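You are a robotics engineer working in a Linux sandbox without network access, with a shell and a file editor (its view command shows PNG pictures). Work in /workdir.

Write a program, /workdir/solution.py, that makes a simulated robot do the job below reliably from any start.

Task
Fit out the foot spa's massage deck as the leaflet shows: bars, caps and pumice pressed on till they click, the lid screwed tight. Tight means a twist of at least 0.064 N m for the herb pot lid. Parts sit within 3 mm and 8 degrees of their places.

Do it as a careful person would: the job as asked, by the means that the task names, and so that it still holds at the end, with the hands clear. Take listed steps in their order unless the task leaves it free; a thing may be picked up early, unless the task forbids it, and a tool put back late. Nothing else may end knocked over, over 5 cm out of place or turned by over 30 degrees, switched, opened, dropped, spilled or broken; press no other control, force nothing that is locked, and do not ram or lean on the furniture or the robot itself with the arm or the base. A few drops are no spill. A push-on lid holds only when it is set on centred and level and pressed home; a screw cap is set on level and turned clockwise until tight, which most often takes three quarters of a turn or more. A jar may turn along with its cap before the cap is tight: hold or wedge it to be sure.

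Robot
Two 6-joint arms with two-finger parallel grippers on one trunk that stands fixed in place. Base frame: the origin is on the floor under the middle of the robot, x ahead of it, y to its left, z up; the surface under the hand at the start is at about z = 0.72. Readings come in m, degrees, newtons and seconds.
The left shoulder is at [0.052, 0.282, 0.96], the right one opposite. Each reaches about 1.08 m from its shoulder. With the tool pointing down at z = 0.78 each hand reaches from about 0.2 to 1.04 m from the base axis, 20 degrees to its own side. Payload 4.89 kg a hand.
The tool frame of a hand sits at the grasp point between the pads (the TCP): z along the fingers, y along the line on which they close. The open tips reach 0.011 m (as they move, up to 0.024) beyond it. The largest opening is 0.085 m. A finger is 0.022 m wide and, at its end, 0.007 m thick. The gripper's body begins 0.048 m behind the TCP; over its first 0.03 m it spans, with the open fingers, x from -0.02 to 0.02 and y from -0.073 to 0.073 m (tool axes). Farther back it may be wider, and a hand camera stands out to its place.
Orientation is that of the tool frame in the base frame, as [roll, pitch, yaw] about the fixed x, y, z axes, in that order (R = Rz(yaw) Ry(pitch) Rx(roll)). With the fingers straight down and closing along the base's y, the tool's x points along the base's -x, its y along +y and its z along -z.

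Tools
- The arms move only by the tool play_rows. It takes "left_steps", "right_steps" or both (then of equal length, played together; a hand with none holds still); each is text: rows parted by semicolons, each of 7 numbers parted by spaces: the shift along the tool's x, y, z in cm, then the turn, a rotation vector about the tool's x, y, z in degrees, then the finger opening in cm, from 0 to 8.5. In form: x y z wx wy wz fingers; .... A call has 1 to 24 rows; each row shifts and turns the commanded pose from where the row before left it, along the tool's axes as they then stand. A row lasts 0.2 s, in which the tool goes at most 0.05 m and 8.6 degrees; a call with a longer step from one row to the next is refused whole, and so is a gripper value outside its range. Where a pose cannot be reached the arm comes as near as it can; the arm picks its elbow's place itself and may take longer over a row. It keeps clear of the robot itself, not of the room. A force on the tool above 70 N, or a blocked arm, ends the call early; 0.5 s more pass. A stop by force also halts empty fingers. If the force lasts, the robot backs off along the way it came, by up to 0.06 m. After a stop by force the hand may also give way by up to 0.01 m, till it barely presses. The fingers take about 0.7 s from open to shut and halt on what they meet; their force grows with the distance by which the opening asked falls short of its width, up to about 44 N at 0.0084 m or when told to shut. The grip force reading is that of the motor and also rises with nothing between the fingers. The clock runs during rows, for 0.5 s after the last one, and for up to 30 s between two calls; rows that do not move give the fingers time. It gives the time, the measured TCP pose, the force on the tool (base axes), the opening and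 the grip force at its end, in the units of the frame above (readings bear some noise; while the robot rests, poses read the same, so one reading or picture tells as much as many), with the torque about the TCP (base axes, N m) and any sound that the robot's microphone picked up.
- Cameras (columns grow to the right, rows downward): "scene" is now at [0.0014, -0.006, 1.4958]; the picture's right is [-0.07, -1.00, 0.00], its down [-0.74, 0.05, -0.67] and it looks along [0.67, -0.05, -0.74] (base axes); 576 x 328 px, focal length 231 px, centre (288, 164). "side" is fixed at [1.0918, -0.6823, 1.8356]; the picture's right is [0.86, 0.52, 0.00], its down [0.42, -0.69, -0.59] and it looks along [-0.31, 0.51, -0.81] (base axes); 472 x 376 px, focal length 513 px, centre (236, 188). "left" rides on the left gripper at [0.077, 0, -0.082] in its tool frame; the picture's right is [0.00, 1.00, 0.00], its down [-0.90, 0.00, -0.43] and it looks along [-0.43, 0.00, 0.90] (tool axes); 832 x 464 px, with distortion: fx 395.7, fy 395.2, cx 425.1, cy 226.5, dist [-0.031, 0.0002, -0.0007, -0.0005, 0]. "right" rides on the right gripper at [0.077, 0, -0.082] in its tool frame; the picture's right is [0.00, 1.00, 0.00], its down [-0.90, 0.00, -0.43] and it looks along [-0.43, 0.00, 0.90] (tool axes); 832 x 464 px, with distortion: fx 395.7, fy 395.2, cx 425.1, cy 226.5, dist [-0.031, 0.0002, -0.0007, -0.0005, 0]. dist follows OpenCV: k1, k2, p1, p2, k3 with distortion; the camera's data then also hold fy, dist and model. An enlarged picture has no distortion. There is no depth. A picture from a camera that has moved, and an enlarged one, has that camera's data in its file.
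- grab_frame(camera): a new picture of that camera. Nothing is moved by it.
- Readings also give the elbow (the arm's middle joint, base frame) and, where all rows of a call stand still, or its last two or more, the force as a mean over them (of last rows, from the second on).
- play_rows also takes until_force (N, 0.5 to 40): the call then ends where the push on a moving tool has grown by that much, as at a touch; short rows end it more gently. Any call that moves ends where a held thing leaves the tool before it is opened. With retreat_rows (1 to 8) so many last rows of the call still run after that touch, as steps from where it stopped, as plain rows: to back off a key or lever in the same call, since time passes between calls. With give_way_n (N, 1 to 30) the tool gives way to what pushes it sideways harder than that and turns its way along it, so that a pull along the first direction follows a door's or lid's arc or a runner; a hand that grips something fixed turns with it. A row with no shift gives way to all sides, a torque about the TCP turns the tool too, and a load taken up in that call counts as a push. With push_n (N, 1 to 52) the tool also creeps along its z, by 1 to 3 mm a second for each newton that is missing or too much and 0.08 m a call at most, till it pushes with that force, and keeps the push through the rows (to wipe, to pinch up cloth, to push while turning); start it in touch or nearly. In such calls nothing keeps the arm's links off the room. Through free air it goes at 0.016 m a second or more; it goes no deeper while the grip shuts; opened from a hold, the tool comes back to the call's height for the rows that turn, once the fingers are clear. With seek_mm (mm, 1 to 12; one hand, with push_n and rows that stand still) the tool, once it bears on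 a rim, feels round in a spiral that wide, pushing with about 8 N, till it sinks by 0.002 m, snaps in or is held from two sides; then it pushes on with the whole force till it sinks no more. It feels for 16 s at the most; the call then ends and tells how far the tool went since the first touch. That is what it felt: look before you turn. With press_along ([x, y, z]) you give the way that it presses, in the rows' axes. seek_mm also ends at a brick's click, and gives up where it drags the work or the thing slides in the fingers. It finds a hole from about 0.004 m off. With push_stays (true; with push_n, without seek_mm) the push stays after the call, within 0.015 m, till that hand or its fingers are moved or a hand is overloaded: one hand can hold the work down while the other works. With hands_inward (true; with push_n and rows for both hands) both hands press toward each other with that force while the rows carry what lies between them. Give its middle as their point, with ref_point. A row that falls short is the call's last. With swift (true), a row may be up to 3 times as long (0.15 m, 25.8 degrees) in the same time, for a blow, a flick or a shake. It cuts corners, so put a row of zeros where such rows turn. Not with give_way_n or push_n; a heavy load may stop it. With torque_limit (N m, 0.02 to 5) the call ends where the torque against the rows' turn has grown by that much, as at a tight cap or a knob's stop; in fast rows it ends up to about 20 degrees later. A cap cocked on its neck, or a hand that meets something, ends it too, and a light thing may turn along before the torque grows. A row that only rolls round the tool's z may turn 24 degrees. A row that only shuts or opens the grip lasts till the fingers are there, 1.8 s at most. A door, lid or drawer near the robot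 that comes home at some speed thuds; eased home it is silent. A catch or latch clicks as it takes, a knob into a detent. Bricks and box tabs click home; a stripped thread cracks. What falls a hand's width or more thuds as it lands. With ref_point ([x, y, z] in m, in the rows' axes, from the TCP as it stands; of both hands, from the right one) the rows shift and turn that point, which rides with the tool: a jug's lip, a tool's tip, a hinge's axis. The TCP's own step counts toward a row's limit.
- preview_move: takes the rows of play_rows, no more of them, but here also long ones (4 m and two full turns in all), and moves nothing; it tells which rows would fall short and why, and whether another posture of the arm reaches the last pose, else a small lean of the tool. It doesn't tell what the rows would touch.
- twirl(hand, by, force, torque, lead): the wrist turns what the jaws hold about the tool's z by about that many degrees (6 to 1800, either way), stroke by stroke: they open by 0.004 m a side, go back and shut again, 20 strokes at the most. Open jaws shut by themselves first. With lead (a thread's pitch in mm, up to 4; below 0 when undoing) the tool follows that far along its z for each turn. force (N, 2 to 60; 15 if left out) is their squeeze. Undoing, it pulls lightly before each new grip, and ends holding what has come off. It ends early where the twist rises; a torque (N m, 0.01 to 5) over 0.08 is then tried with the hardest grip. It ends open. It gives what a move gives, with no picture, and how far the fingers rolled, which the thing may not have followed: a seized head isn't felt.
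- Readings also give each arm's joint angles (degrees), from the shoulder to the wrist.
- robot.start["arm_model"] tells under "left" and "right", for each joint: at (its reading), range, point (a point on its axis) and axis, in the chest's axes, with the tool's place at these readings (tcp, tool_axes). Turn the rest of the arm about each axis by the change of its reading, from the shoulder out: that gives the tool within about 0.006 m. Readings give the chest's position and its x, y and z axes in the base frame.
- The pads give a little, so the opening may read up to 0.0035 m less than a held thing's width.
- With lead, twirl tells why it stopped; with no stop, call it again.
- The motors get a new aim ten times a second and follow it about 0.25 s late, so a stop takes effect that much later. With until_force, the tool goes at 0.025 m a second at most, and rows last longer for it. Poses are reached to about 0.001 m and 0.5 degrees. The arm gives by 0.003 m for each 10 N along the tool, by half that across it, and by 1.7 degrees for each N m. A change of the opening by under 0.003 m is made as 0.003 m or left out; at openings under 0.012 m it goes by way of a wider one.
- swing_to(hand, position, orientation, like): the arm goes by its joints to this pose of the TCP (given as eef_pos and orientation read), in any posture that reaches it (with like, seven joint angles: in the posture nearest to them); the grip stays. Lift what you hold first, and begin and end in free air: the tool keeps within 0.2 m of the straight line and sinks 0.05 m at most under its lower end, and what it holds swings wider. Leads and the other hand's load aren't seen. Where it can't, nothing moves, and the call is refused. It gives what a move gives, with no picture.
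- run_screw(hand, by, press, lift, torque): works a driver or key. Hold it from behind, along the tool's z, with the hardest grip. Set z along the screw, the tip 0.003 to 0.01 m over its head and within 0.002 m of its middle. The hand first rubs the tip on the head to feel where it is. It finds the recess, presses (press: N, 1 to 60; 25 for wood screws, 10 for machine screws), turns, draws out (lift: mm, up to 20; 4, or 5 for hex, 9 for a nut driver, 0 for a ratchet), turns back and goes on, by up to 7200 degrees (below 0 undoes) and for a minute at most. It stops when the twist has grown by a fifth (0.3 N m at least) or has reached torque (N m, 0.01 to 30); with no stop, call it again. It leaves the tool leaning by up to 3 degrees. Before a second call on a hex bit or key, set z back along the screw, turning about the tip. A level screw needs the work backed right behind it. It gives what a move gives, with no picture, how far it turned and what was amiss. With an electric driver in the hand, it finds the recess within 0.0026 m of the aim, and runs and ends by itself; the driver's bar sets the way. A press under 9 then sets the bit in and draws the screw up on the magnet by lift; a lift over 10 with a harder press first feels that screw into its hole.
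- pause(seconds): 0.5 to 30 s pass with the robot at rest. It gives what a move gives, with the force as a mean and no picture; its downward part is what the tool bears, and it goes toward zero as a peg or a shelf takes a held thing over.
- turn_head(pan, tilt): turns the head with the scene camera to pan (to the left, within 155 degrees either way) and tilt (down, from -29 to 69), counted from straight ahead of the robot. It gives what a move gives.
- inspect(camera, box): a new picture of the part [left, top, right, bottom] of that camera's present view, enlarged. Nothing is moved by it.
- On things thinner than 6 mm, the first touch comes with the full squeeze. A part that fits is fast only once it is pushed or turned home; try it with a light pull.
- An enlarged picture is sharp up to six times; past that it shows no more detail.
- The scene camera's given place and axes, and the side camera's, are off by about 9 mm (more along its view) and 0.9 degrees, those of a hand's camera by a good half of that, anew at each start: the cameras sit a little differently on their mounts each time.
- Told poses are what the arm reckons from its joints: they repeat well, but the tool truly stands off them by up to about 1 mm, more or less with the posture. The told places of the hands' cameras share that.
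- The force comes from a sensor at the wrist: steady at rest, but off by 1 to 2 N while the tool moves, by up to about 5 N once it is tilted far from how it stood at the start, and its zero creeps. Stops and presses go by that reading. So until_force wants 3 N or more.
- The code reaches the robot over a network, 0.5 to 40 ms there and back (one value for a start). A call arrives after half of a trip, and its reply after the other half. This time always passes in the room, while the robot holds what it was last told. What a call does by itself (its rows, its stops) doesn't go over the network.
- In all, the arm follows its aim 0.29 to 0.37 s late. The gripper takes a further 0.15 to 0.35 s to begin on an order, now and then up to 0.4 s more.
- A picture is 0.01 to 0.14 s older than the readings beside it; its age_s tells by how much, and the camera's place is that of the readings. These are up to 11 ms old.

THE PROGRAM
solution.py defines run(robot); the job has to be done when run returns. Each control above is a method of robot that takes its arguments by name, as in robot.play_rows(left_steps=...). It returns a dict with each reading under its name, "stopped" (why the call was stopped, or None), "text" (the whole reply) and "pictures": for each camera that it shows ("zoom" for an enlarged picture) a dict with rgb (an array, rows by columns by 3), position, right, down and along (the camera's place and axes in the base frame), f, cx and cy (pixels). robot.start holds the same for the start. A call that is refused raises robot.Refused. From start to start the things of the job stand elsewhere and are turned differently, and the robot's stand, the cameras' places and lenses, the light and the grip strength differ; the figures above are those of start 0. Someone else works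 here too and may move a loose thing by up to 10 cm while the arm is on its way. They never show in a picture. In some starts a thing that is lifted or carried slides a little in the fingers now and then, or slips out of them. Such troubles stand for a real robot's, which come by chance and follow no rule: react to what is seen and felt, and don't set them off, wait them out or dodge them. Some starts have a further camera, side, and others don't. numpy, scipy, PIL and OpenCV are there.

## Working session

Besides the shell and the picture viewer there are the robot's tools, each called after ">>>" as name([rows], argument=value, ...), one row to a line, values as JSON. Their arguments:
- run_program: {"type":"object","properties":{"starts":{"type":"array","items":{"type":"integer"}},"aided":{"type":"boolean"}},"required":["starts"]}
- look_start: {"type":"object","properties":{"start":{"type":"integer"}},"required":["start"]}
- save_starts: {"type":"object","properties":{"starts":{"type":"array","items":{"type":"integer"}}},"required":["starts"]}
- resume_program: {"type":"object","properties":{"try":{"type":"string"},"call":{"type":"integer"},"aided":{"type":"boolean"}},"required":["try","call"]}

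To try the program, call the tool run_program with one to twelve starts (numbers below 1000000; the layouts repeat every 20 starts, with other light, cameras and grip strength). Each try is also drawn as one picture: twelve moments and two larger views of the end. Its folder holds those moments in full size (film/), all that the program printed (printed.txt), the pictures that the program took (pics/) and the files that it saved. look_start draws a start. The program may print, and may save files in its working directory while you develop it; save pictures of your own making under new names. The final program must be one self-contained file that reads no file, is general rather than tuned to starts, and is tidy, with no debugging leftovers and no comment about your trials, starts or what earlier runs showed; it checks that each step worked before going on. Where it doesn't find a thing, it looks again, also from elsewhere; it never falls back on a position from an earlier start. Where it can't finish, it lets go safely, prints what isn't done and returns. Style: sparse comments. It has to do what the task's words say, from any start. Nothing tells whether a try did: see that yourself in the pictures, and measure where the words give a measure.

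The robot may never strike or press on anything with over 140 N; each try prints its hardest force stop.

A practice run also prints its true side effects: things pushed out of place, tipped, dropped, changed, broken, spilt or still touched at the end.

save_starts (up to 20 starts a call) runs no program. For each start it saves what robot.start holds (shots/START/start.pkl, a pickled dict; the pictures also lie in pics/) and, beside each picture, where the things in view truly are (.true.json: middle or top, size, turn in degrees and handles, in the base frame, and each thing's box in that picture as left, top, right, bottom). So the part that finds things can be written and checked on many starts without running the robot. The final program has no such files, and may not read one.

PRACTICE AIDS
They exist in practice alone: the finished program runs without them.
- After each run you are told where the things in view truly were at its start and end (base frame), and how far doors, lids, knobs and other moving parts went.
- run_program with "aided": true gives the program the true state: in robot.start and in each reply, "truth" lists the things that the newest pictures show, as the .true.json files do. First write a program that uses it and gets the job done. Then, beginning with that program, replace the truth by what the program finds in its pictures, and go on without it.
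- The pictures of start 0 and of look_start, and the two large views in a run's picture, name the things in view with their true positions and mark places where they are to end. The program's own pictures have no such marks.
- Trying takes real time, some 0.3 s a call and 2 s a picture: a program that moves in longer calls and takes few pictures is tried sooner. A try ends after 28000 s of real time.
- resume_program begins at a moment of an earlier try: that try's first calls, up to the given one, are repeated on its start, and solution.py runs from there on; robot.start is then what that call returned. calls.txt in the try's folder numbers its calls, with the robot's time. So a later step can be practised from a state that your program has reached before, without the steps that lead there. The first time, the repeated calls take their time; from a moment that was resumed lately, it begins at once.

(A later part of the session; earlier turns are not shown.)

>>> run_program(starts=[8,9,10,13,14,15,16,17])

```text
start 8: the program ran to its end; ended at 1670 s after 815 calls; force stops 0; side effects: none; picture: runs/023_start8/film.png
truly, at the start (base frame, m): ribbed roller middle [0.765, 0.255, 0.741], turned -90.0 degrees; studded roller middle [0.765, 0.135, 0.741], turned -90.0 degrees; ribbed roller middle [0.765, 0.195, 0.741], turned -90.0 degrees; ribbed roller middle [0.655, 0.195, 0.741], turned -90.0 degrees; studded roller middle [0.6, 0.413, 0.733], turned -76.0 degrees; ribbed roller middle [0.655, 0.135, 0.741], turned -90.0 degrees; heel disc middle [0.535, 0.24, 0.734], turned -83.0 degrees; toe pad middle [0.79, -0.274, 0.736], turned -5.0 degrees; heel disc middle [0.517, 0.153, 0.734], turned 54.0 degrees; toe pad middle [0.796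, -0.399, 0.736], turned 66.0 degrees; herb basket middle [0.67, -0.315, 0.743], turned -177.0 degrees; pressed herb block middle [0.726, -0.343, 0.74], turned -100.0 degrees; keeper bar middle [0.544, 0.025, 0.733], turned -96.0 degrees; keeper bar middle [0.502, 0.015, 0.733], turned -89.0 degrees; keeper bar middle [0.502, -0.165, 0.733], turned -89.0 degrees; disc cap middle [0.564, -0.072, 0.735], turned -79.0 degrees
truly, at the end (base frame, m): ribbed roller middle [0.655, -0.004, 0.759], turned -90.0 degrees; studded roller middle [0.655, -0.05, 0.759], turned -90.0 degrees; ribbed roller middle [0.735, -0.004, 0.759], turned -90.0 degrees; ribbed roller middle [0.735, -0.096, 0.759], turned -90.0 degrees; studded roller middle [0.735, -0.05, 0.759], turned -90.0 degrees; ribbed roller middle [0.655, -0.096, 0.759], turned -90.0 degrees; heel disc middle [0.65, 0.058, 0.748], turned 15.0 degrees; toe pad middle [0.629, -0.157, 0.75], turned -90.0 degrees; heel disc middle [0.742, 0.058, 0.748], turned -59.0 degrees; toe pad middle [0.761, -0.158, 0.75], turned -90.0 degrees; herb basket middle [0.695, -0.191, 0.757], turned -176.0 degrees; pressed herb block middle [0.696, -0.191, 0.766], turned 99.0 degrees; keeper bar middle [0.615, -0.05, 0.772], turned 90.0 degrees; keeper bar middle [0.695, -0.05, 0.772], turned -90.0 degrees; keeper bar middle [0.775, -0.05, 0.772], turned -90.0 degrees; disc cap middle [0.65, 0.058, 0.763], turned -76.0 degrees
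Setback: the studded roller does not go into its seat.
Setback: injected.
Setback: the ribbed roller is not where it was.
Setback: the ribbed roller is not where it was.
Setback: injected.
Setback: injected.
Setback: injected.
Setback: injected.
Setback: injected.
Setback: injected.
Setback: the toe pad has slid in the fingers.
Setback: injected.
Setback: injected.
Setback: injected.
Setback: injected.
The deck is fitted out.

start 9: the program ran to its end; ended at 1632 s after 819 calls; force stops 0; side effects: none; picture: runs/023_start9/film.png
truly, at the start (base frame, m): ribbed roller middle [0.857, 0.317, 0.741], turned -126.0 degrees; studded roller middle [0.815, 0.185, 0.741], turned -90.0 degrees; ribbed roller middle [0.815, 0.245, 0.741], turned -90.0 degrees; ribbed roller middle [0.705, 0.245, 0.741], turned -90.0 degrees; studded roller middle [0.654, 0.323, 0.741], turned 154.0 degrees; ribbed roller middle [0.705, 0.185, 0.741], turned -90.0 degrees; heel disc middle [0.585, 0.29, 0.734], turned -83.0 degrees; toe pad middle [0.57, -0.253, 0.736], turned -12.0 degrees; heel disc middle [0.558, 0.204, 0.734], turned 156.0 degrees; toe pad middle [0.547, -0.322, 0.736], turned -131.0 degrees; herb basket middle [0.805, -0.222, 0.743], turned -92.0 degrees; pressed herb block middle [0.741, -0.276, 0.74], turned 28.0 degrees; keeper bar middle [0.605, 0.065, 0.733], turned -89.0 degrees; keeper bar middle [0.552, 0.065, 0.733], turned -89.0 degrees; keeper bar middle [0.552, -0.115, 0.733], turned -89.0 degrees; disc cap middle [0.605, -0.07, 0.735], turned -91.0 degrees
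truly, at the end (base frame, m): ribbed roller middle [0.705, -0.046, 0.759], turned -90.0 degrees; studded roller middle [0.785, 0.0, 0.759], turned -90.0 degrees; ribbed roller middle [0.786, 0.046, 0.759], turned -90.0 degrees; ribbed roller middle [0.786, -0.046, 0.759], turned -90.0 degrees; studded roller middle [0.705, 0.0, 0.759], turned 90.0 degrees; ribbed roller middle [0.705, 0.046, 0.759], turned -90.0 degrees; heel disc middle [0.791, 0.108, 0.748], turned -86.0 degrees; toe pad middle [0.678, -0.107, 0.75], turned 90.0 degrees; heel disc middle [0.699, 0.109, 0.748], turned 163.0 degrees; toe pad middle [0.811, -0.107, 0.75], turned -90.0 degrees; herb basket middle [0.746, -0.141, 0.757], turned -93.0 degrees; pressed herb block middle [0.746, -0.14, 0.766], turned 91.0 degrees; keeper bar middle [0.825, 0.0, 0.772], turned 90.0 degrees; keeper bar middle [0.745, 0.0, 0.772], turned 90.0 degrees; keeper bar middle [0.665, 0.0, 0.772], turned 90.0 degrees; disc cap middle [0.699, 0.108, 0.763], turned -158.0 degrees
Setback: injected.
Setback: the ribbed roller is not where it was.
Setback: injected.
Setback: injected.
Setback: injected.
Setback: injected.
Setback: injected.
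Setback: injected.
Setback: injected.
Setback: injected.
Setback: the lid is not where it was.
Setback: the lid is not where it was.
Setback: the lid is not where it was.
Setback: the lid is not where it was.
Setback: the lid is not where it was.
Setback: the lid is not where it was.
Setback: the lid is not where it was.
Setback: the lid is not where it was.
Setback: the lid is not where it was.
Setback: the lid is not where it was.
Setback: the lid is not where it was.
Setback: the lid is not where it was.
Setback: the lid is not where it was.
Setback: the lid is not where it was.
Setback: the lid is not where it was.
Setback: the lid is not where it was.
Setback: the lid is not where it was.
Setback: the lid is not where it was.
Setback: the lid is not where it was.
Not fitted: lid, pumice

start 10: the program ran to its end; ended at 1241 s after 584 calls; force stops 0; side effects: none; picture: runs/023_start10/film.png
truly, at the start (base frame, m): ribbed roller middle [0.865, 0.255, 0.741], turned -90.0 degrees; studded roller middle [0.865, 0.135, 0.741], turned -90.0 degrees; ribbed roller middle [0.865, 0.195, 0.741], turned -90.0 degrees; ribbed roller middle [0.755, 0.195, 0.741], turned -90.0 degrees; studded roller middle [0.755, 0.255, 0.741], turned -90.0 degrees; ribbed roller middle [0.755, 0.135, 0.741], turned -90.0 degrees; heel disc middle [0.644, 0.229, 0.734], turned -163.0 degrees; toe pad middle [0.73, -0.266, 0.736], turned 18.0 degrees; heel disc middle [0.67, 0.155, 0.734], turned 90.0 degrees; toe pad middle [0.6, -0.291, 0.736], turned 108.0 degrees; herb basket middle [0.62, -0.36, 0.743], turned -10.0 degrees; pressed herb block middle [0.81, -0.261, 0.74], turned 67.0 degrees; keeper bar middle [0.655, 0.015, 0.733], turned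 -89.0 degrees; keeper bar middle [0.602, 0.015, 0.733], turned -89.0 degrees; keeper bar middle [0.602, -0.165, 0.733], turned -89.0 degrees; disc cap middle [0.664, -0.133, 0.735], turned -43.0 degrees
truly, at the end (base frame, m): ribbed roller middle [0.756, -0.003, 0.759], turned -90.0 degrees; studded roller middle [0.835, -0.05, 0.759], turned -90.0 degrees; ribbed roller middle [0.754, -0.096, 0.759], turned -90.0 degrees; ribbed roller middle [0.835, -0.004, 0.759], turned -90.0 degrees; studded roller middle [0.755, -0.05, 0.759], turned -90.0 degrees; ribbed roller middle [0.835, -0.096, 0.759], turned -90.0 degrees; heel disc middle [0.841, 0.058, 0.748], turned -167.0 degrees; toe pad middle [0.73, -0.266, 0.736], turned 18.0 degrees; heel disc middle [0.749, 0.058, 0.748], turned 90.0 degrees; toe pad middle [0.6, -0.291, 0.736], turned 108.0 degrees; herb basket middle [0.62, -0.36, 0.743], turned -10.0 degrees; pressed herb block middle [0.81, -0.261, 0.74], turned 67.0 degrees; keeper bar middle [0.715, -0.05, 0.772], turned -90.0 degrees; keeper bar middle [0.795, -0.05, 0.772], turned 90.0 degrees; keeper bar middle [0.875, -0.05, 0.772], turned -90.0 degrees; disc cap middle [0.664, -0.133, 0.735], turned -43.0 degrees
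Setback: injected.
Setback: the ribbed roller has slid in the fingers.
Setback: a finger met something at the keeper bar.
Setback: injected.
Setback: the right arm was stopped on its way.
Setback: injected.
Setback: injected.
Setback: injected.
Setback: the disc cap is out of reach or wedged.
Setback: the disc cap is out of reach or wedged.
Setback: the disc cap is out of reach or wedged.
Setback: the disc cap is out of reach or wedged.
Setback: the disc cap is out of reach or wedged.
Setback: the disc cap is out of reach or wedged.
Setback: the disc cap is out of reach or wedged.
Setback: the disc cap is out of reach or wedged.
Setback: the disc cap is out of reach or wedged.
Setback: the disc cap is out of reach or wedged.
Setback: the disc cap is out of reach or wedged.
Setback: the disc cap is out of reach or wedged.
Setback: the disc cap is out of reach or wedged.
Setback: the disc cap is out of reach or wedged.
Setback: the disc cap is out of reach or wedged.
Setback: the disc cap is out of reach or wedged.
Setback: the disc cap is out of reach or wedged.
Setback: the disc cap is out of reach or wedged.
Not fitted: disc cap, disc cap, toe pad, toe pad, herb basket, herb block, lid, pumice

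start 13: the program ran to its end; ended at 1383 s after 604 calls; force stops 0; side effects: none; picture: runs/023_start13/film.png
truly, at the start (base frame, m): ribbed roller middle [0.715, 0.105, 0.741], turned -90.0 degrees; studded roller middle [0.715, -0.015, 0.741], turned -90.0 degrees; ribbed roller middle [0.715, 0.045, 0.741], turned -90.0 degrees; ribbed roller middle [0.605, 0.045, 0.741], turned -90.0 degrees; studded roller middle [0.573, 0.123, 0.742], turned 32.0 degrees; ribbed roller middle [0.605, -0.015, 0.741], turned -90.0 degrees; heel disc middle [0.462, 0.086, 0.734], turned 130.0 degrees; toe pad middle [0.76, -0.423, 0.736], turned 128.0 degrees; heel disc middle [0.505, 0.0, 0.734], turned -93.0 degrees; toe pad middle [0.58, -0.517, 0.736], turned 147.0 degrees; herb basket middle [0.67, -0.445, 0.743], turned 175.0 degrees; pressed herb block middle [0.465, -0.452, 0.74], turned 62.0 degrees; keeper bar middle [0.505, -0.135, 0.733], turned -89.0 degrees; keeper bar middle [0.452, -0.135, 0.733], turned -89.0 degrees; keeper bar middle [0.452, -0.315, 0.733], turned -89.0 degrees; disc cap middle [0.498, -0.244, 0.735], turned -126.0 degrees
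truly, at the end (base frame, m): ribbed roller middle [0.606, -0.245, 0.759], turned -90.0 degrees; studded roller middle [0.686, -0.2, 0.759], turned -90.0 degrees; ribbed roller middle [0.686, -0.154, 0.759], turned -90.0 degrees; ribbed roller middle [0.686, -0.245, 0.759], turned -90.0 degrees; studded roller middle [0.605, -0.2, 0.759], turned 90.0 degrees; ribbed roller middle [0.606, -0.154, 0.759], turned -90.0 degrees; heel disc middle [0.462, 0.086, 0.734], turned 130.0 degrees; toe pad middle [0.76, -0.423, 0.736], turned 128.0 degrees; heel disc middle [0.505, 0.0, 0.734], turned -93.0 degrees; toe pad middle [0.58, -0.517, 0.736], turned 147.0 degrees; herb basket middle [0.67, -0.445, 0.743], turned 175.0 degrees; pressed herb block middle [0.465, -0.452, 0.74], turned 62.0 degrees; keeper bar middle [0.725, -0.2, 0.772], turned 90.0 degrees; keeper bar middle [0.64, -0.193, 0.777], turned 71.0 degrees; keeper bar middle [0.505, -0.135, 0.733], turned -89.0 degrees; disc cap middle [0.498, -0.244, 0.735], turned -126.0 degrees
Setback: injected.
Setback: injected.
Setback: injected.
Setback: injected.
Setback: the keeper bar is not where it was.
Setback: the keeper bar is not where it was.
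Setback: the hand met something on its way down.
Setback: the keeper bar is not where it was.
Setback: the hand met something on its way down.
Setback: the keeper bar is not where it was.
Setback: the hand met something on its way down.
Setback: the keeper bar is not where it was.
Setback: the hand met something on its way down.
Setback: the keeper bar is not where it was.
Setback: the keeper bar does not go into its seat.
Setback: the keeper bar is not where it was.
Setback: the hand met something on its way down.
Setback: the keeper bar is not where it was.
Setback: the hand met something on its way down.
Setback: the keeper bar is not where it was.
Setback: the hand met something on its way down.
Setback: the keeper bar is not where it was.
Not fitted: keeper bar, keeper bar, heel disc, heel disc, disc cap, disc cap, toe pad, toe pad, herb basket, herb block, lid, pumice

start 14: the program ran to its end; ended at 1356 s after 672 calls; force stops 0; side effects: none; picture: runs/023_start14/film.png
truly, at the start (base frame, m): ribbed roller middle [0.765, 0.305, 0.741], turned -90.0 degrees; studded roller middle [0.765, 0.185, 0.741], turned -90.0 degrees; ribbed roller middle [0.765, 0.245, 0.741], turned -90.0 degrees; ribbed roller middle [0.655, 0.245, 0.741], turned -90.0 degrees; studded roller middle [0.655, 0.305, 0.741], turned -90.0 degrees; ribbed roller middle [0.6, 0.183, 0.741], turned 76.0 degrees; heel disc middle [0.57, 0.281, 0.734], turned 86.0 degrees; toe pad middle [0.813, -0.232, 0.736], turned 16.0 degrees; heel disc middle [0.516, 0.21, 0.734], turned -78.0 degrees; toe pad middle [0.766, -0.347, 0.736], turned 9.0 degrees; herb basket middle [0.702, -0.331, 0.743], turned -42.0 degrees; pressed herb block middle [0.635, -0.316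, 0.74], turned -158.0 degrees; keeper bar middle [0.555, 0.065, 0.733], turned -89.0 degrees; keeper bar middle [0.502, 0.065, 0.733], turned -89.0 degrees; keeper bar middle [0.502, -0.115, 0.733], turned -89.0 degrees; disc cap middle [0.54, -0.065, 0.735], turned 159.0 degrees
truly, at the end (base frame, m): ribbed roller middle [0.735, -0.046, 0.759], turned -90.0 degrees; studded roller middle [0.655, 0.0, 0.759], turned -90.0 degrees; ribbed roller middle [0.735, 0.046, 0.759], turned -90.0 degrees; ribbed roller middle [0.655, -0.046, 0.759], turned -90.0 degrees; studded roller middle [0.735, 0.0, 0.759], turned -90.0 degrees; ribbed roller middle [0.655, 0.046, 0.759], turned 90.0 degrees; heel disc middle [0.741, 0.108, 0.748], turned 86.0 degrees; toe pad middle [0.629, -0.107, 0.75], turned -90.0 degrees; heel disc middle [0.649, 0.108, 0.748], turned -78.0 degrees; toe pad middle [0.761, -0.107, 0.75], turned -90.0 degrees; herb basket middle [0.694, -0.141, 0.757], turned -45.0 degrees; pressed herb block middle [0.695, -0.141, 0.766], turned -167.0 degrees; keeper bar middle [0.775, 0.0, 0.772], turned -90.0 degrees; keeper bar middle [0.615, 0.0, 0.772], turned 90.0 degrees; keeper bar middle [0.695, 0.0, 0.772], turned -90.0 degrees; disc cap middle [0.741, 0.108, 0.763], turned 158.0 degrees
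Setback: injected.
Setback: the left arm was stopped on its way.
Setback: injected.
Setback: injected.
Setback: injected.
Setback: injected.
Setback: the toe pad has slid in the fingers.
Setback: injected.
Setback: injected.
Setback: the lid has slid in the fingers.
Setback: injected.
The deck is fitted out.

start 15: the program ran to its end; ended at 1437 s after 741 calls; force stops 0; side effects: none; picture: runs/023_start15/film.png
truly, at the start (base frame, m): ribbed roller middle [0.815, 0.205, 0.741], turned -90.0 degrees; studded roller middle [0.815, 0.085, 0.741], turned -90.0 degrees; ribbed roller middle [0.815, 0.145, 0.741], turned -90.0 degrees; ribbed roller middle [0.705, 0.145, 0.741], turned -90.0 degrees; studded roller middle [0.705, 0.205, 0.741], turned -90.0 degrees; ribbed roller middle [0.705, 0.085, 0.741], turned -90.0 degrees; heel disc middle [0.585, 0.19, 0.734], turned -83.0 degrees; toe pad middle [0.569, -0.341, 0.736], turned 115.0 degrees; heel disc middle [0.585, 0.105, 0.734], turned -89.0 degrees; toe pad middle [0.851, -0.371, 0.736], turned -147.0 degrees; herb basket middle [0.838, -0.436, 0.743], turned 23.0 degrees; pressed herb block middle [0.672, -0.445, 0.74], turned 113.0 degrees; keeper bar middle [0.605, -0.035, 0.733], turned -89.0 degrees; keeper bar middle [0.556, -0.049, 0.733], turned -88.0 degrees; keeper bar middle [0.552, -0.215, 0.733], turned -89.0 degrees; disc cap middle [0.591, -0.268, 0.735], turned -103.0 degrees
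truly, at the end (base frame, m): ribbed roller middle [0.706, -0.054, 0.759], turned -90.0 degrees; studded roller middle [0.706, -0.1, 0.759], turned -90.0 degrees; ribbed roller middle [0.705, -0.146, 0.759], turned -90.0 degrees; ribbed roller middle [0.786, -0.054, 0.759], turned -90.0 degrees; studded roller middle [0.785, -0.1, 0.759], turned -90.0 degrees; ribbed roller middle [0.785, -0.146, 0.759], turned -90.0 degrees; heel disc middle [0.699, 0.008, 0.748], turned -80.0 degrees; toe pad middle [0.679, -0.207, 0.75], turned 90.0 degrees; heel disc middle [0.791, 0.008, 0.748], turned -107.0 degrees; toe pad middle [0.811, -0.206, 0.75], turned 90.0 degrees; herb basket middle [0.745, -0.241, 0.757], turned 19.0 degrees; pressed herb block middle [0.672, -0.446, 0.74], turned 113.0 degrees; keeper bar middle [0.745, -0.1, 0.772], turned -90.0 degrees; keeper bar middle [0.825, -0.1, 0.772], turned -90.0 degrees; keeper bar middle [0.665, -0.1, 0.772], turned -90.0 degrees; disc cap middle [0.699, 0.008, 0.763], turned -101.0 degrees
Setback: injected.
Setback: a finger met something at the keeper bar.
Setback: injected.
Setback: injected.
Setback: injected.
Setback: injected.
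Setback: injected.
Setback: injected.
Setback: injected.
Setback: injected.
Setback: injected.
Setback: the herb block is not where it was.
Setback: the herb block is not where it was.
Setback: the herb block is not where it was.
Setback: the herb block is not where it was.
Setback: the herb block is not where it was.
Setback: the herb block is not where it was.
Setback: the herb block is not where it was.
Setback: the herb block is not where it was.
Setback: the herb block is not where it was.
Setback: the herb block is not where it was.
Setback: the herb block is not where it was.
Setback: the herb block is not where it was.
Setback: the herb block is not where it was.
Setback: the herb block is not where it was.
Setback: the herb block is not where it was.
Setback: the herb block is not where it was.
Setback: the herb block is not where it was.
Setback: the herb block is not where it was.
Setback: the herb block is not where it was.
Not fitted: herb block, lid, pumice

start 16: the program ran to its end; ended at 1176 s after 580 calls; force stops 0; side effects: none; picture: runs/023_start16/film.png
truly, at the start (base frame, m): ribbed roller middle [0.815, 0.305, 0.741], turned -90.0 degrees; studded roller middle [0.815, 0.185, 0.741], turned -90.0 degrees; ribbed roller middle [0.815, 0.245, 0.741], turned -90.0 degrees; ribbed roller middle [0.705, 0.245, 0.741], turned -90.0 degrees; studded roller middle [0.705, 0.305, 0.741], turned -90.0 degrees; ribbed roller middle [0.705, 0.185, 0.741], turned -90.0 degrees; heel disc middle [0.585, 0.29, 0.734], turned -83.0 degrees; toe pad middle [0.851, -0.219, 0.736], turned 169.0 degrees; heel disc middle [0.56, 0.213, 0.734], turned 38.0 degrees; toe pad middle [0.863, -0.303, 0.736], turned -80.0 degrees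; herb basket middle [0.643, -0.327, 0.743], turned 127.0 degrees; pressed herb block middle [0.706, -0.336, 0.74], turned 83.0 degrees; keeper bar middle [0.605, 0.065, 0.733], turned -89.0 degrees; keeper bar middle [0.552, 0.065, 0.733], turned -89.0 degrees; keeper bar middle [0.552, -0.115, 0.733], turned -89.0 degrees; disc cap middle [0.621, -0.08, 0.735], turned -43.0 degrees
truly, at the end (base frame, m): ribbed roller middle [0.786, -0.046, 0.759], turned -90.0 degrees; studded roller middle [0.785, -0.001, 0.759], turned -90.0 degrees; ribbed roller middle [0.785, 0.046, 0.759], turned -90.0 degrees; ribbed roller middle [0.706, -0.047, 0.759], turned -90.0 degrees; studded roller middle [0.706, -0.001, 0.759], turned -90.0 degrees; ribbed roller middle [0.706, 0.046, 0.759], turned -90.0 degrees; heel disc middle [0.699, 0.107, 0.748], turned -168.0 degrees; toe pad middle [0.851, -0.219, 0.736], turned 169.0 degrees; heel disc middle [0.791, 0.107, 0.748], turned 38.0 degrees; toe pad middle [0.863, -0.303, 0.736], turned -80.0 degrees; herb basket middle [0.643, -0.327, 0.743], turned 127.0 degrees; pressed herb block middle [0.706, -0.336, 0.74], turned 83.0 degrees; keeper bar middle [0.825, 0.0, 0.772], turned 90.0 degrees; keeper bar middle [0.745, 0.0, 0.772], turned 90.0 degrees; keeper bar middle [0.665, 0.0, 0.772], turned 90.0 degrees; disc cap middle [0.768, 0.082, 0.749], turned -43.0 degrees
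Setback: injected.
Setback: injected.
Setback: injected.
Setback: injected.
Setback: injected.
Setback: the disc cap is not where it was.
Setback: the disc cap is not where it was.
Setback: the disc cap is not where it was.
Setback: the disc cap is not where it was.
Setback: the disc cap is not where it was.
Setback: the disc cap is not where it was.
Setback: the disc cap is not where it was.
Setback: the disc cap is not where it was.
Setback: the disc cap is not where it was.
Setback: the disc cap is not where it was.
Setback: the disc cap is not where it was.
Setback: the disc cap is not where it was.
Setback: the disc cap is not where it was.
Setback: the disc cap is not where it was.
Setback: the disc cap is not where it was.
Setback: the disc cap is not where it was.
Setback: the disc cap is not where it was.
Setback: the disc cap is not where it was.
Setback: the disc cap is not where it was.
Not fitted: disc cap, disc cap, toe pad, toe pad, herb basket, herb block, lid, pumice

start 17: the program ran to its end; ended at 1421 s after 709 calls; force stops 0; side effects: none; picture: runs/023_start17/film.png
truly, at the start (base frame, m): ribbed roller middle [0.815, 0.114, 0.741], turned 132.0 degrees; studded roller middle [0.765, -0.015, 0.741], turned -90.0 degrees; ribbed roller middle [0.765, 0.045, 0.741], turned -90.0 degrees; ribbed roller middle [0.655, 0.045, 0.741], turned -90.0 degrees; studded roller middle [0.655, 0.105, 0.741], turned -90.0 degrees; ribbed roller middle [0.655, -0.015, 0.741], turned -90.0 degrees; heel disc middle [0.535, 0.09, 0.734], turned -83.0 degrees; toe pad middle [0.747, -0.418, 0.736], turned -126.0 degrees; heel disc middle [0.512, -0.003, 0.734], turned 35.0 degrees; toe pad middle [0.775, -0.515, 0.736],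 turned -95.0 degrees; herb basket middle [0.598, -0.427, 0.743], turned 171.0 degrees; pressed herb block middle [0.525, -0.434, 0.74], turned -48.0 degrees; keeper bar middle [0.555, -0.135, 0.733], turned -89.0 degrees; keeper bar middle [0.502, -0.135, 0.733], turned -89.0 degrees; keeper bar middle [0.502, -0.315, 0.733], turned -89.0 degrees; disc cap middle [0.592, 0.007, 0.735], turned 68.0 degrees
truly, at the end (base frame, m): ribbed roller middle [0.735, -0.247, 0.759], turned 90.0 degrees; studded roller middle [0.736, -0.201, 0.759], turned -90.0 degrees; ribbed roller middle [0.656, -0.155, 0.759], turned -90.0 degrees; ribbed roller middle [0.735, -0.155, 0.759], turned -90.0 degrees; studded roller middle [0.656, -0.2, 0.759], turned -90.0 degrees; ribbed roller middle [0.655, -0.246, 0.759], turned -90.0 degrees; heel disc middle [0.649, -0.092, 0.748], turned -80.0 degrees; toe pad middle [0.761, -0.308, 0.75], turned 90.0 degrees; heel disc middle [0.741, -0.093, 0.748], turned -46.0 degrees; toe pad middle [0.629, -0.307, 0.75], turned 90.0 degrees; herb basket middle [0.695, -0.341, 0.757], turned 166.0 degrees; pressed herb block middle [0.695, -0.342, 0.766], turned -54.0 degrees; keeper bar middle [0.775, -0.201, 0.772], turned -90.0 degrees; keeper bar middle [0.695, -0.2, 0.772], turned -90.0 degrees; keeper bar middle [0.615, -0.2, 0.772], turned -90.0 degrees; disc cap middle [0.741, -0.093, 0.763], turned 73.0 degrees
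Setback: injected.
Setback: injected.
Setback: injected.
Setback: injected.
Setback: injected.
Setback: injected.
Setback: injected.
Setback: injected.
Setback: injected.
Setback: injected.
The deck is fitted out.
```

```bash
cd /workdir && wc -l src/*.py && cat src/e_scene.py
```

```text
  193 src/a_geo.py
  127 src/b_models.py
  340 src/c_vision.py
  129 src/d_arm.py
  127 src/e_scene.py
  602 src/f_job.py
   42 src/z_debug.py
 1560 total


# ---------------------------------------------------------------- what stands where

class Part:
    """A loose or held part. It is sure if it is known to stand upright."""

    def __init__(self, kind, T, sure=True):
        self.kind, self.pose, self.sure = kind, T, sure
        self.view, self.failures = None, 0   # the picture taken as it was gripped; grips that failed where it lies

    def middle(self):
        return (self.pose @ self.kind.middle)[:3, 3]

    def on_edge(self):
        return self.kind is BAR and tilt_of(self.pose) > 60

    def foot(self, hand):
        """Height of the lowest point of a part that is held, with the hand at the given pose."""
        return apply(hand @ self.pose, self.kind.points)[:, 2].min()


class Scene:
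    def __init__(self):
        self.deck, self.mat = None, None   # the mat's frame is the deck's as it first stood
        self.loose, self.fitted, self.vacated = [], [], []
        self.upset = set()                 # kinds of which a part may have tumbled
        self.dismissed = []                # places where a closer look showed no part

    @property
    def level(self):
        return self.deck[2, 3]

    def set_level(self, level):
        """Each arm reckons heights a little differently."""
        if self.deck is not None:
            for part in self.loose:
                part.pose = raised(part.pose, level - self.level)
            self.mat = raised(self.mat, level - self.level)
            self.deck = raised(self.deck, level - self.level)

    def holds(self, seat):
        return any(seat is taken for _, taken in self.fitted)

    def open_seats(self):
        """The empty seats of the first step that isn't done."""
        steps = ([(kind, seat) for kind, seat in step if not self.holds(seat)] for step in STEPS)
        return next((seats for seats in steps if seats), [])

    def missing(self, kind):
        """How many parts of a kind are neither fitted nor known to lie about."""
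        wanted = sum(other is kind and not self.holds(seat) for step in STEPS for other, seat in step)
        return wanted - sum(part.kind is kind for part in self.loose)

    def things(self, but=None):
        return ([(DECK, self.deck)] + [(kind.shape, self.deck @ seat) for kind, seat in self.fitted]
                + [(part.kind.shape, part.pose) for part in self.loose if part is not but])

    def top(self):
        return max(apply(T, piece.points)[:, 2].max() for shape, T in self.things() for piece in shape)

    def before_leaflet(self, points):
        """How far the points keep from the space behind the mat in which the leaflet leans."""
        x, y, z = apply(inv(self.mat), points).T
        return np.maximum(0.15 + 0.57 * z - x, np.abs(y) - 0.32).min()

    def within_mat(self, points):
        """How far the points keep from the mat's edges."""
        x, y, _ = apply(inv(self.mat), points).T
        return np.minimum(0.18 - np.abs(x + 0.04), 0.34 - np.abs(y)).min()

    def room(self, points, but=None, enough=0.012):
        """The least gap between the points and the things about them."""
        gap = min(enough, self.before_leaflet(points) + 0.01)
        for shape, T in self.things(but):
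            local = apply(inv(T), points)
            for piece in shape:
                near = local[((local > piece.low - enough) & (local < piece.high + enough)).all(1)]
                if len(near):
                    gap = min(gap, (near @ piece.planes[:, :3].T + piece.planes[:, 3]).max(1).min())
        return gap

    def misfit(self, part, T):
        """How far the part at T would float over, or sink into, what is under it."""
        ground = self.level - 0.008 * (self.within_mat((T @ part.kind.middle)[None, :3, 3]) < 0)
        return abs(min(apply(T, part.kind.points)[:, 2].min() - ground, self.room(apply(T, part.kind.skin), part, 0.02)))

    def shows_seated(self, view, kind, seat):
        T = self.deck @ seat
        fit = fit_part(view, kind, T, [thing for thing in self.things() if not np.allclose(thing[1], T)], 1, 1, 3)
        if kind is BAR:
            # A bar has much the same outline as its rail, but hides the rail's dark slots.
            line = view.sample(view.project(apply(T, np.linspace((-0.055, 0, 0.002), (0.055, 0, 0.002), 60)))[None]).max(-1)
            return fit.match > 0.4 and line.min() > 0.7 * np.median(line)
        return fit.match > 0.55 and apart(fit.pose, T) < 0.003

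    def notice(self, view):
        """Brings the loose parts up to date with a picture and adds those that are new."""
        for part in [part for part in self.loose if part.sure]:
            others = self.things(part)
            if view.depth(part.pose[:3, 3]) < 0.55 and outline(view, part.kind.shape, part.pose, others)[3] > 0.75:
                part.pose = fit_loose(view, part.kind, part.pose, others, self.level)
                if part.pose is None:
                    self.loose.remove(part)
        for kind in KINDS:
            rise = kind.height * (1 if kind is BAR else 0.6)
            for guess in sightings(view, kind, self.level + rise, self.things()):
                if self.before_leaflet(guess[None, :3, 3] - [0, 0, rise]) > -0.03:
                    T = fit_loose(view, kind, raised(guess, -rise), self.things(), self.level)
                    if T is not None and self.room(apply(T, [[0, 0, kind.height / 2]])) > 0.003:
                        self.loose.append(Part(kind, T, kind not in self.upset))
        for kind in KINDS:
            if kind in self.upset and self.missing(kind) > 0:
                self.suspect(view, kind)

    def suspect(self, view, kind):
        """Notes, for a closer look, where a part that has tumbled seems to lie: on the table or on top of something."""
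        grey = kind.colour == 'grey'   # as are many edges of the table
        places = [T for rise in (0.01, 0.045) for T in sightings(view, kind, self.level + rise, self.things(), True)
                  if self.within_mat(T[None, :3, 3]) > (0 if grey else -0.2) and self.before_leaflet(T[None, :3, 3]) > -0.02
                  and all(apart(T, other) > 0.02 for other in self.dismissed)]
        fits = [fit_askew([view], kind, T, self.things()) for T in places[:6]]
        view.notes += ['askew %s %s %s' % (kind.name, fs(fit), fmt(fit.pose)) for fit in fits]  #D
        fits = [fit for fit in fits if (min(fit.match, fit.seen) > 0.7 if grey else
                                        fit.match > (0.4 if self.within_mat(fit.pose[None, :3, 3]) > 0 else 0.6))]
        if fits:
            self.loose.append(Part(kind, max(fits, key=lambda fit: fit.count).pose, False))
```

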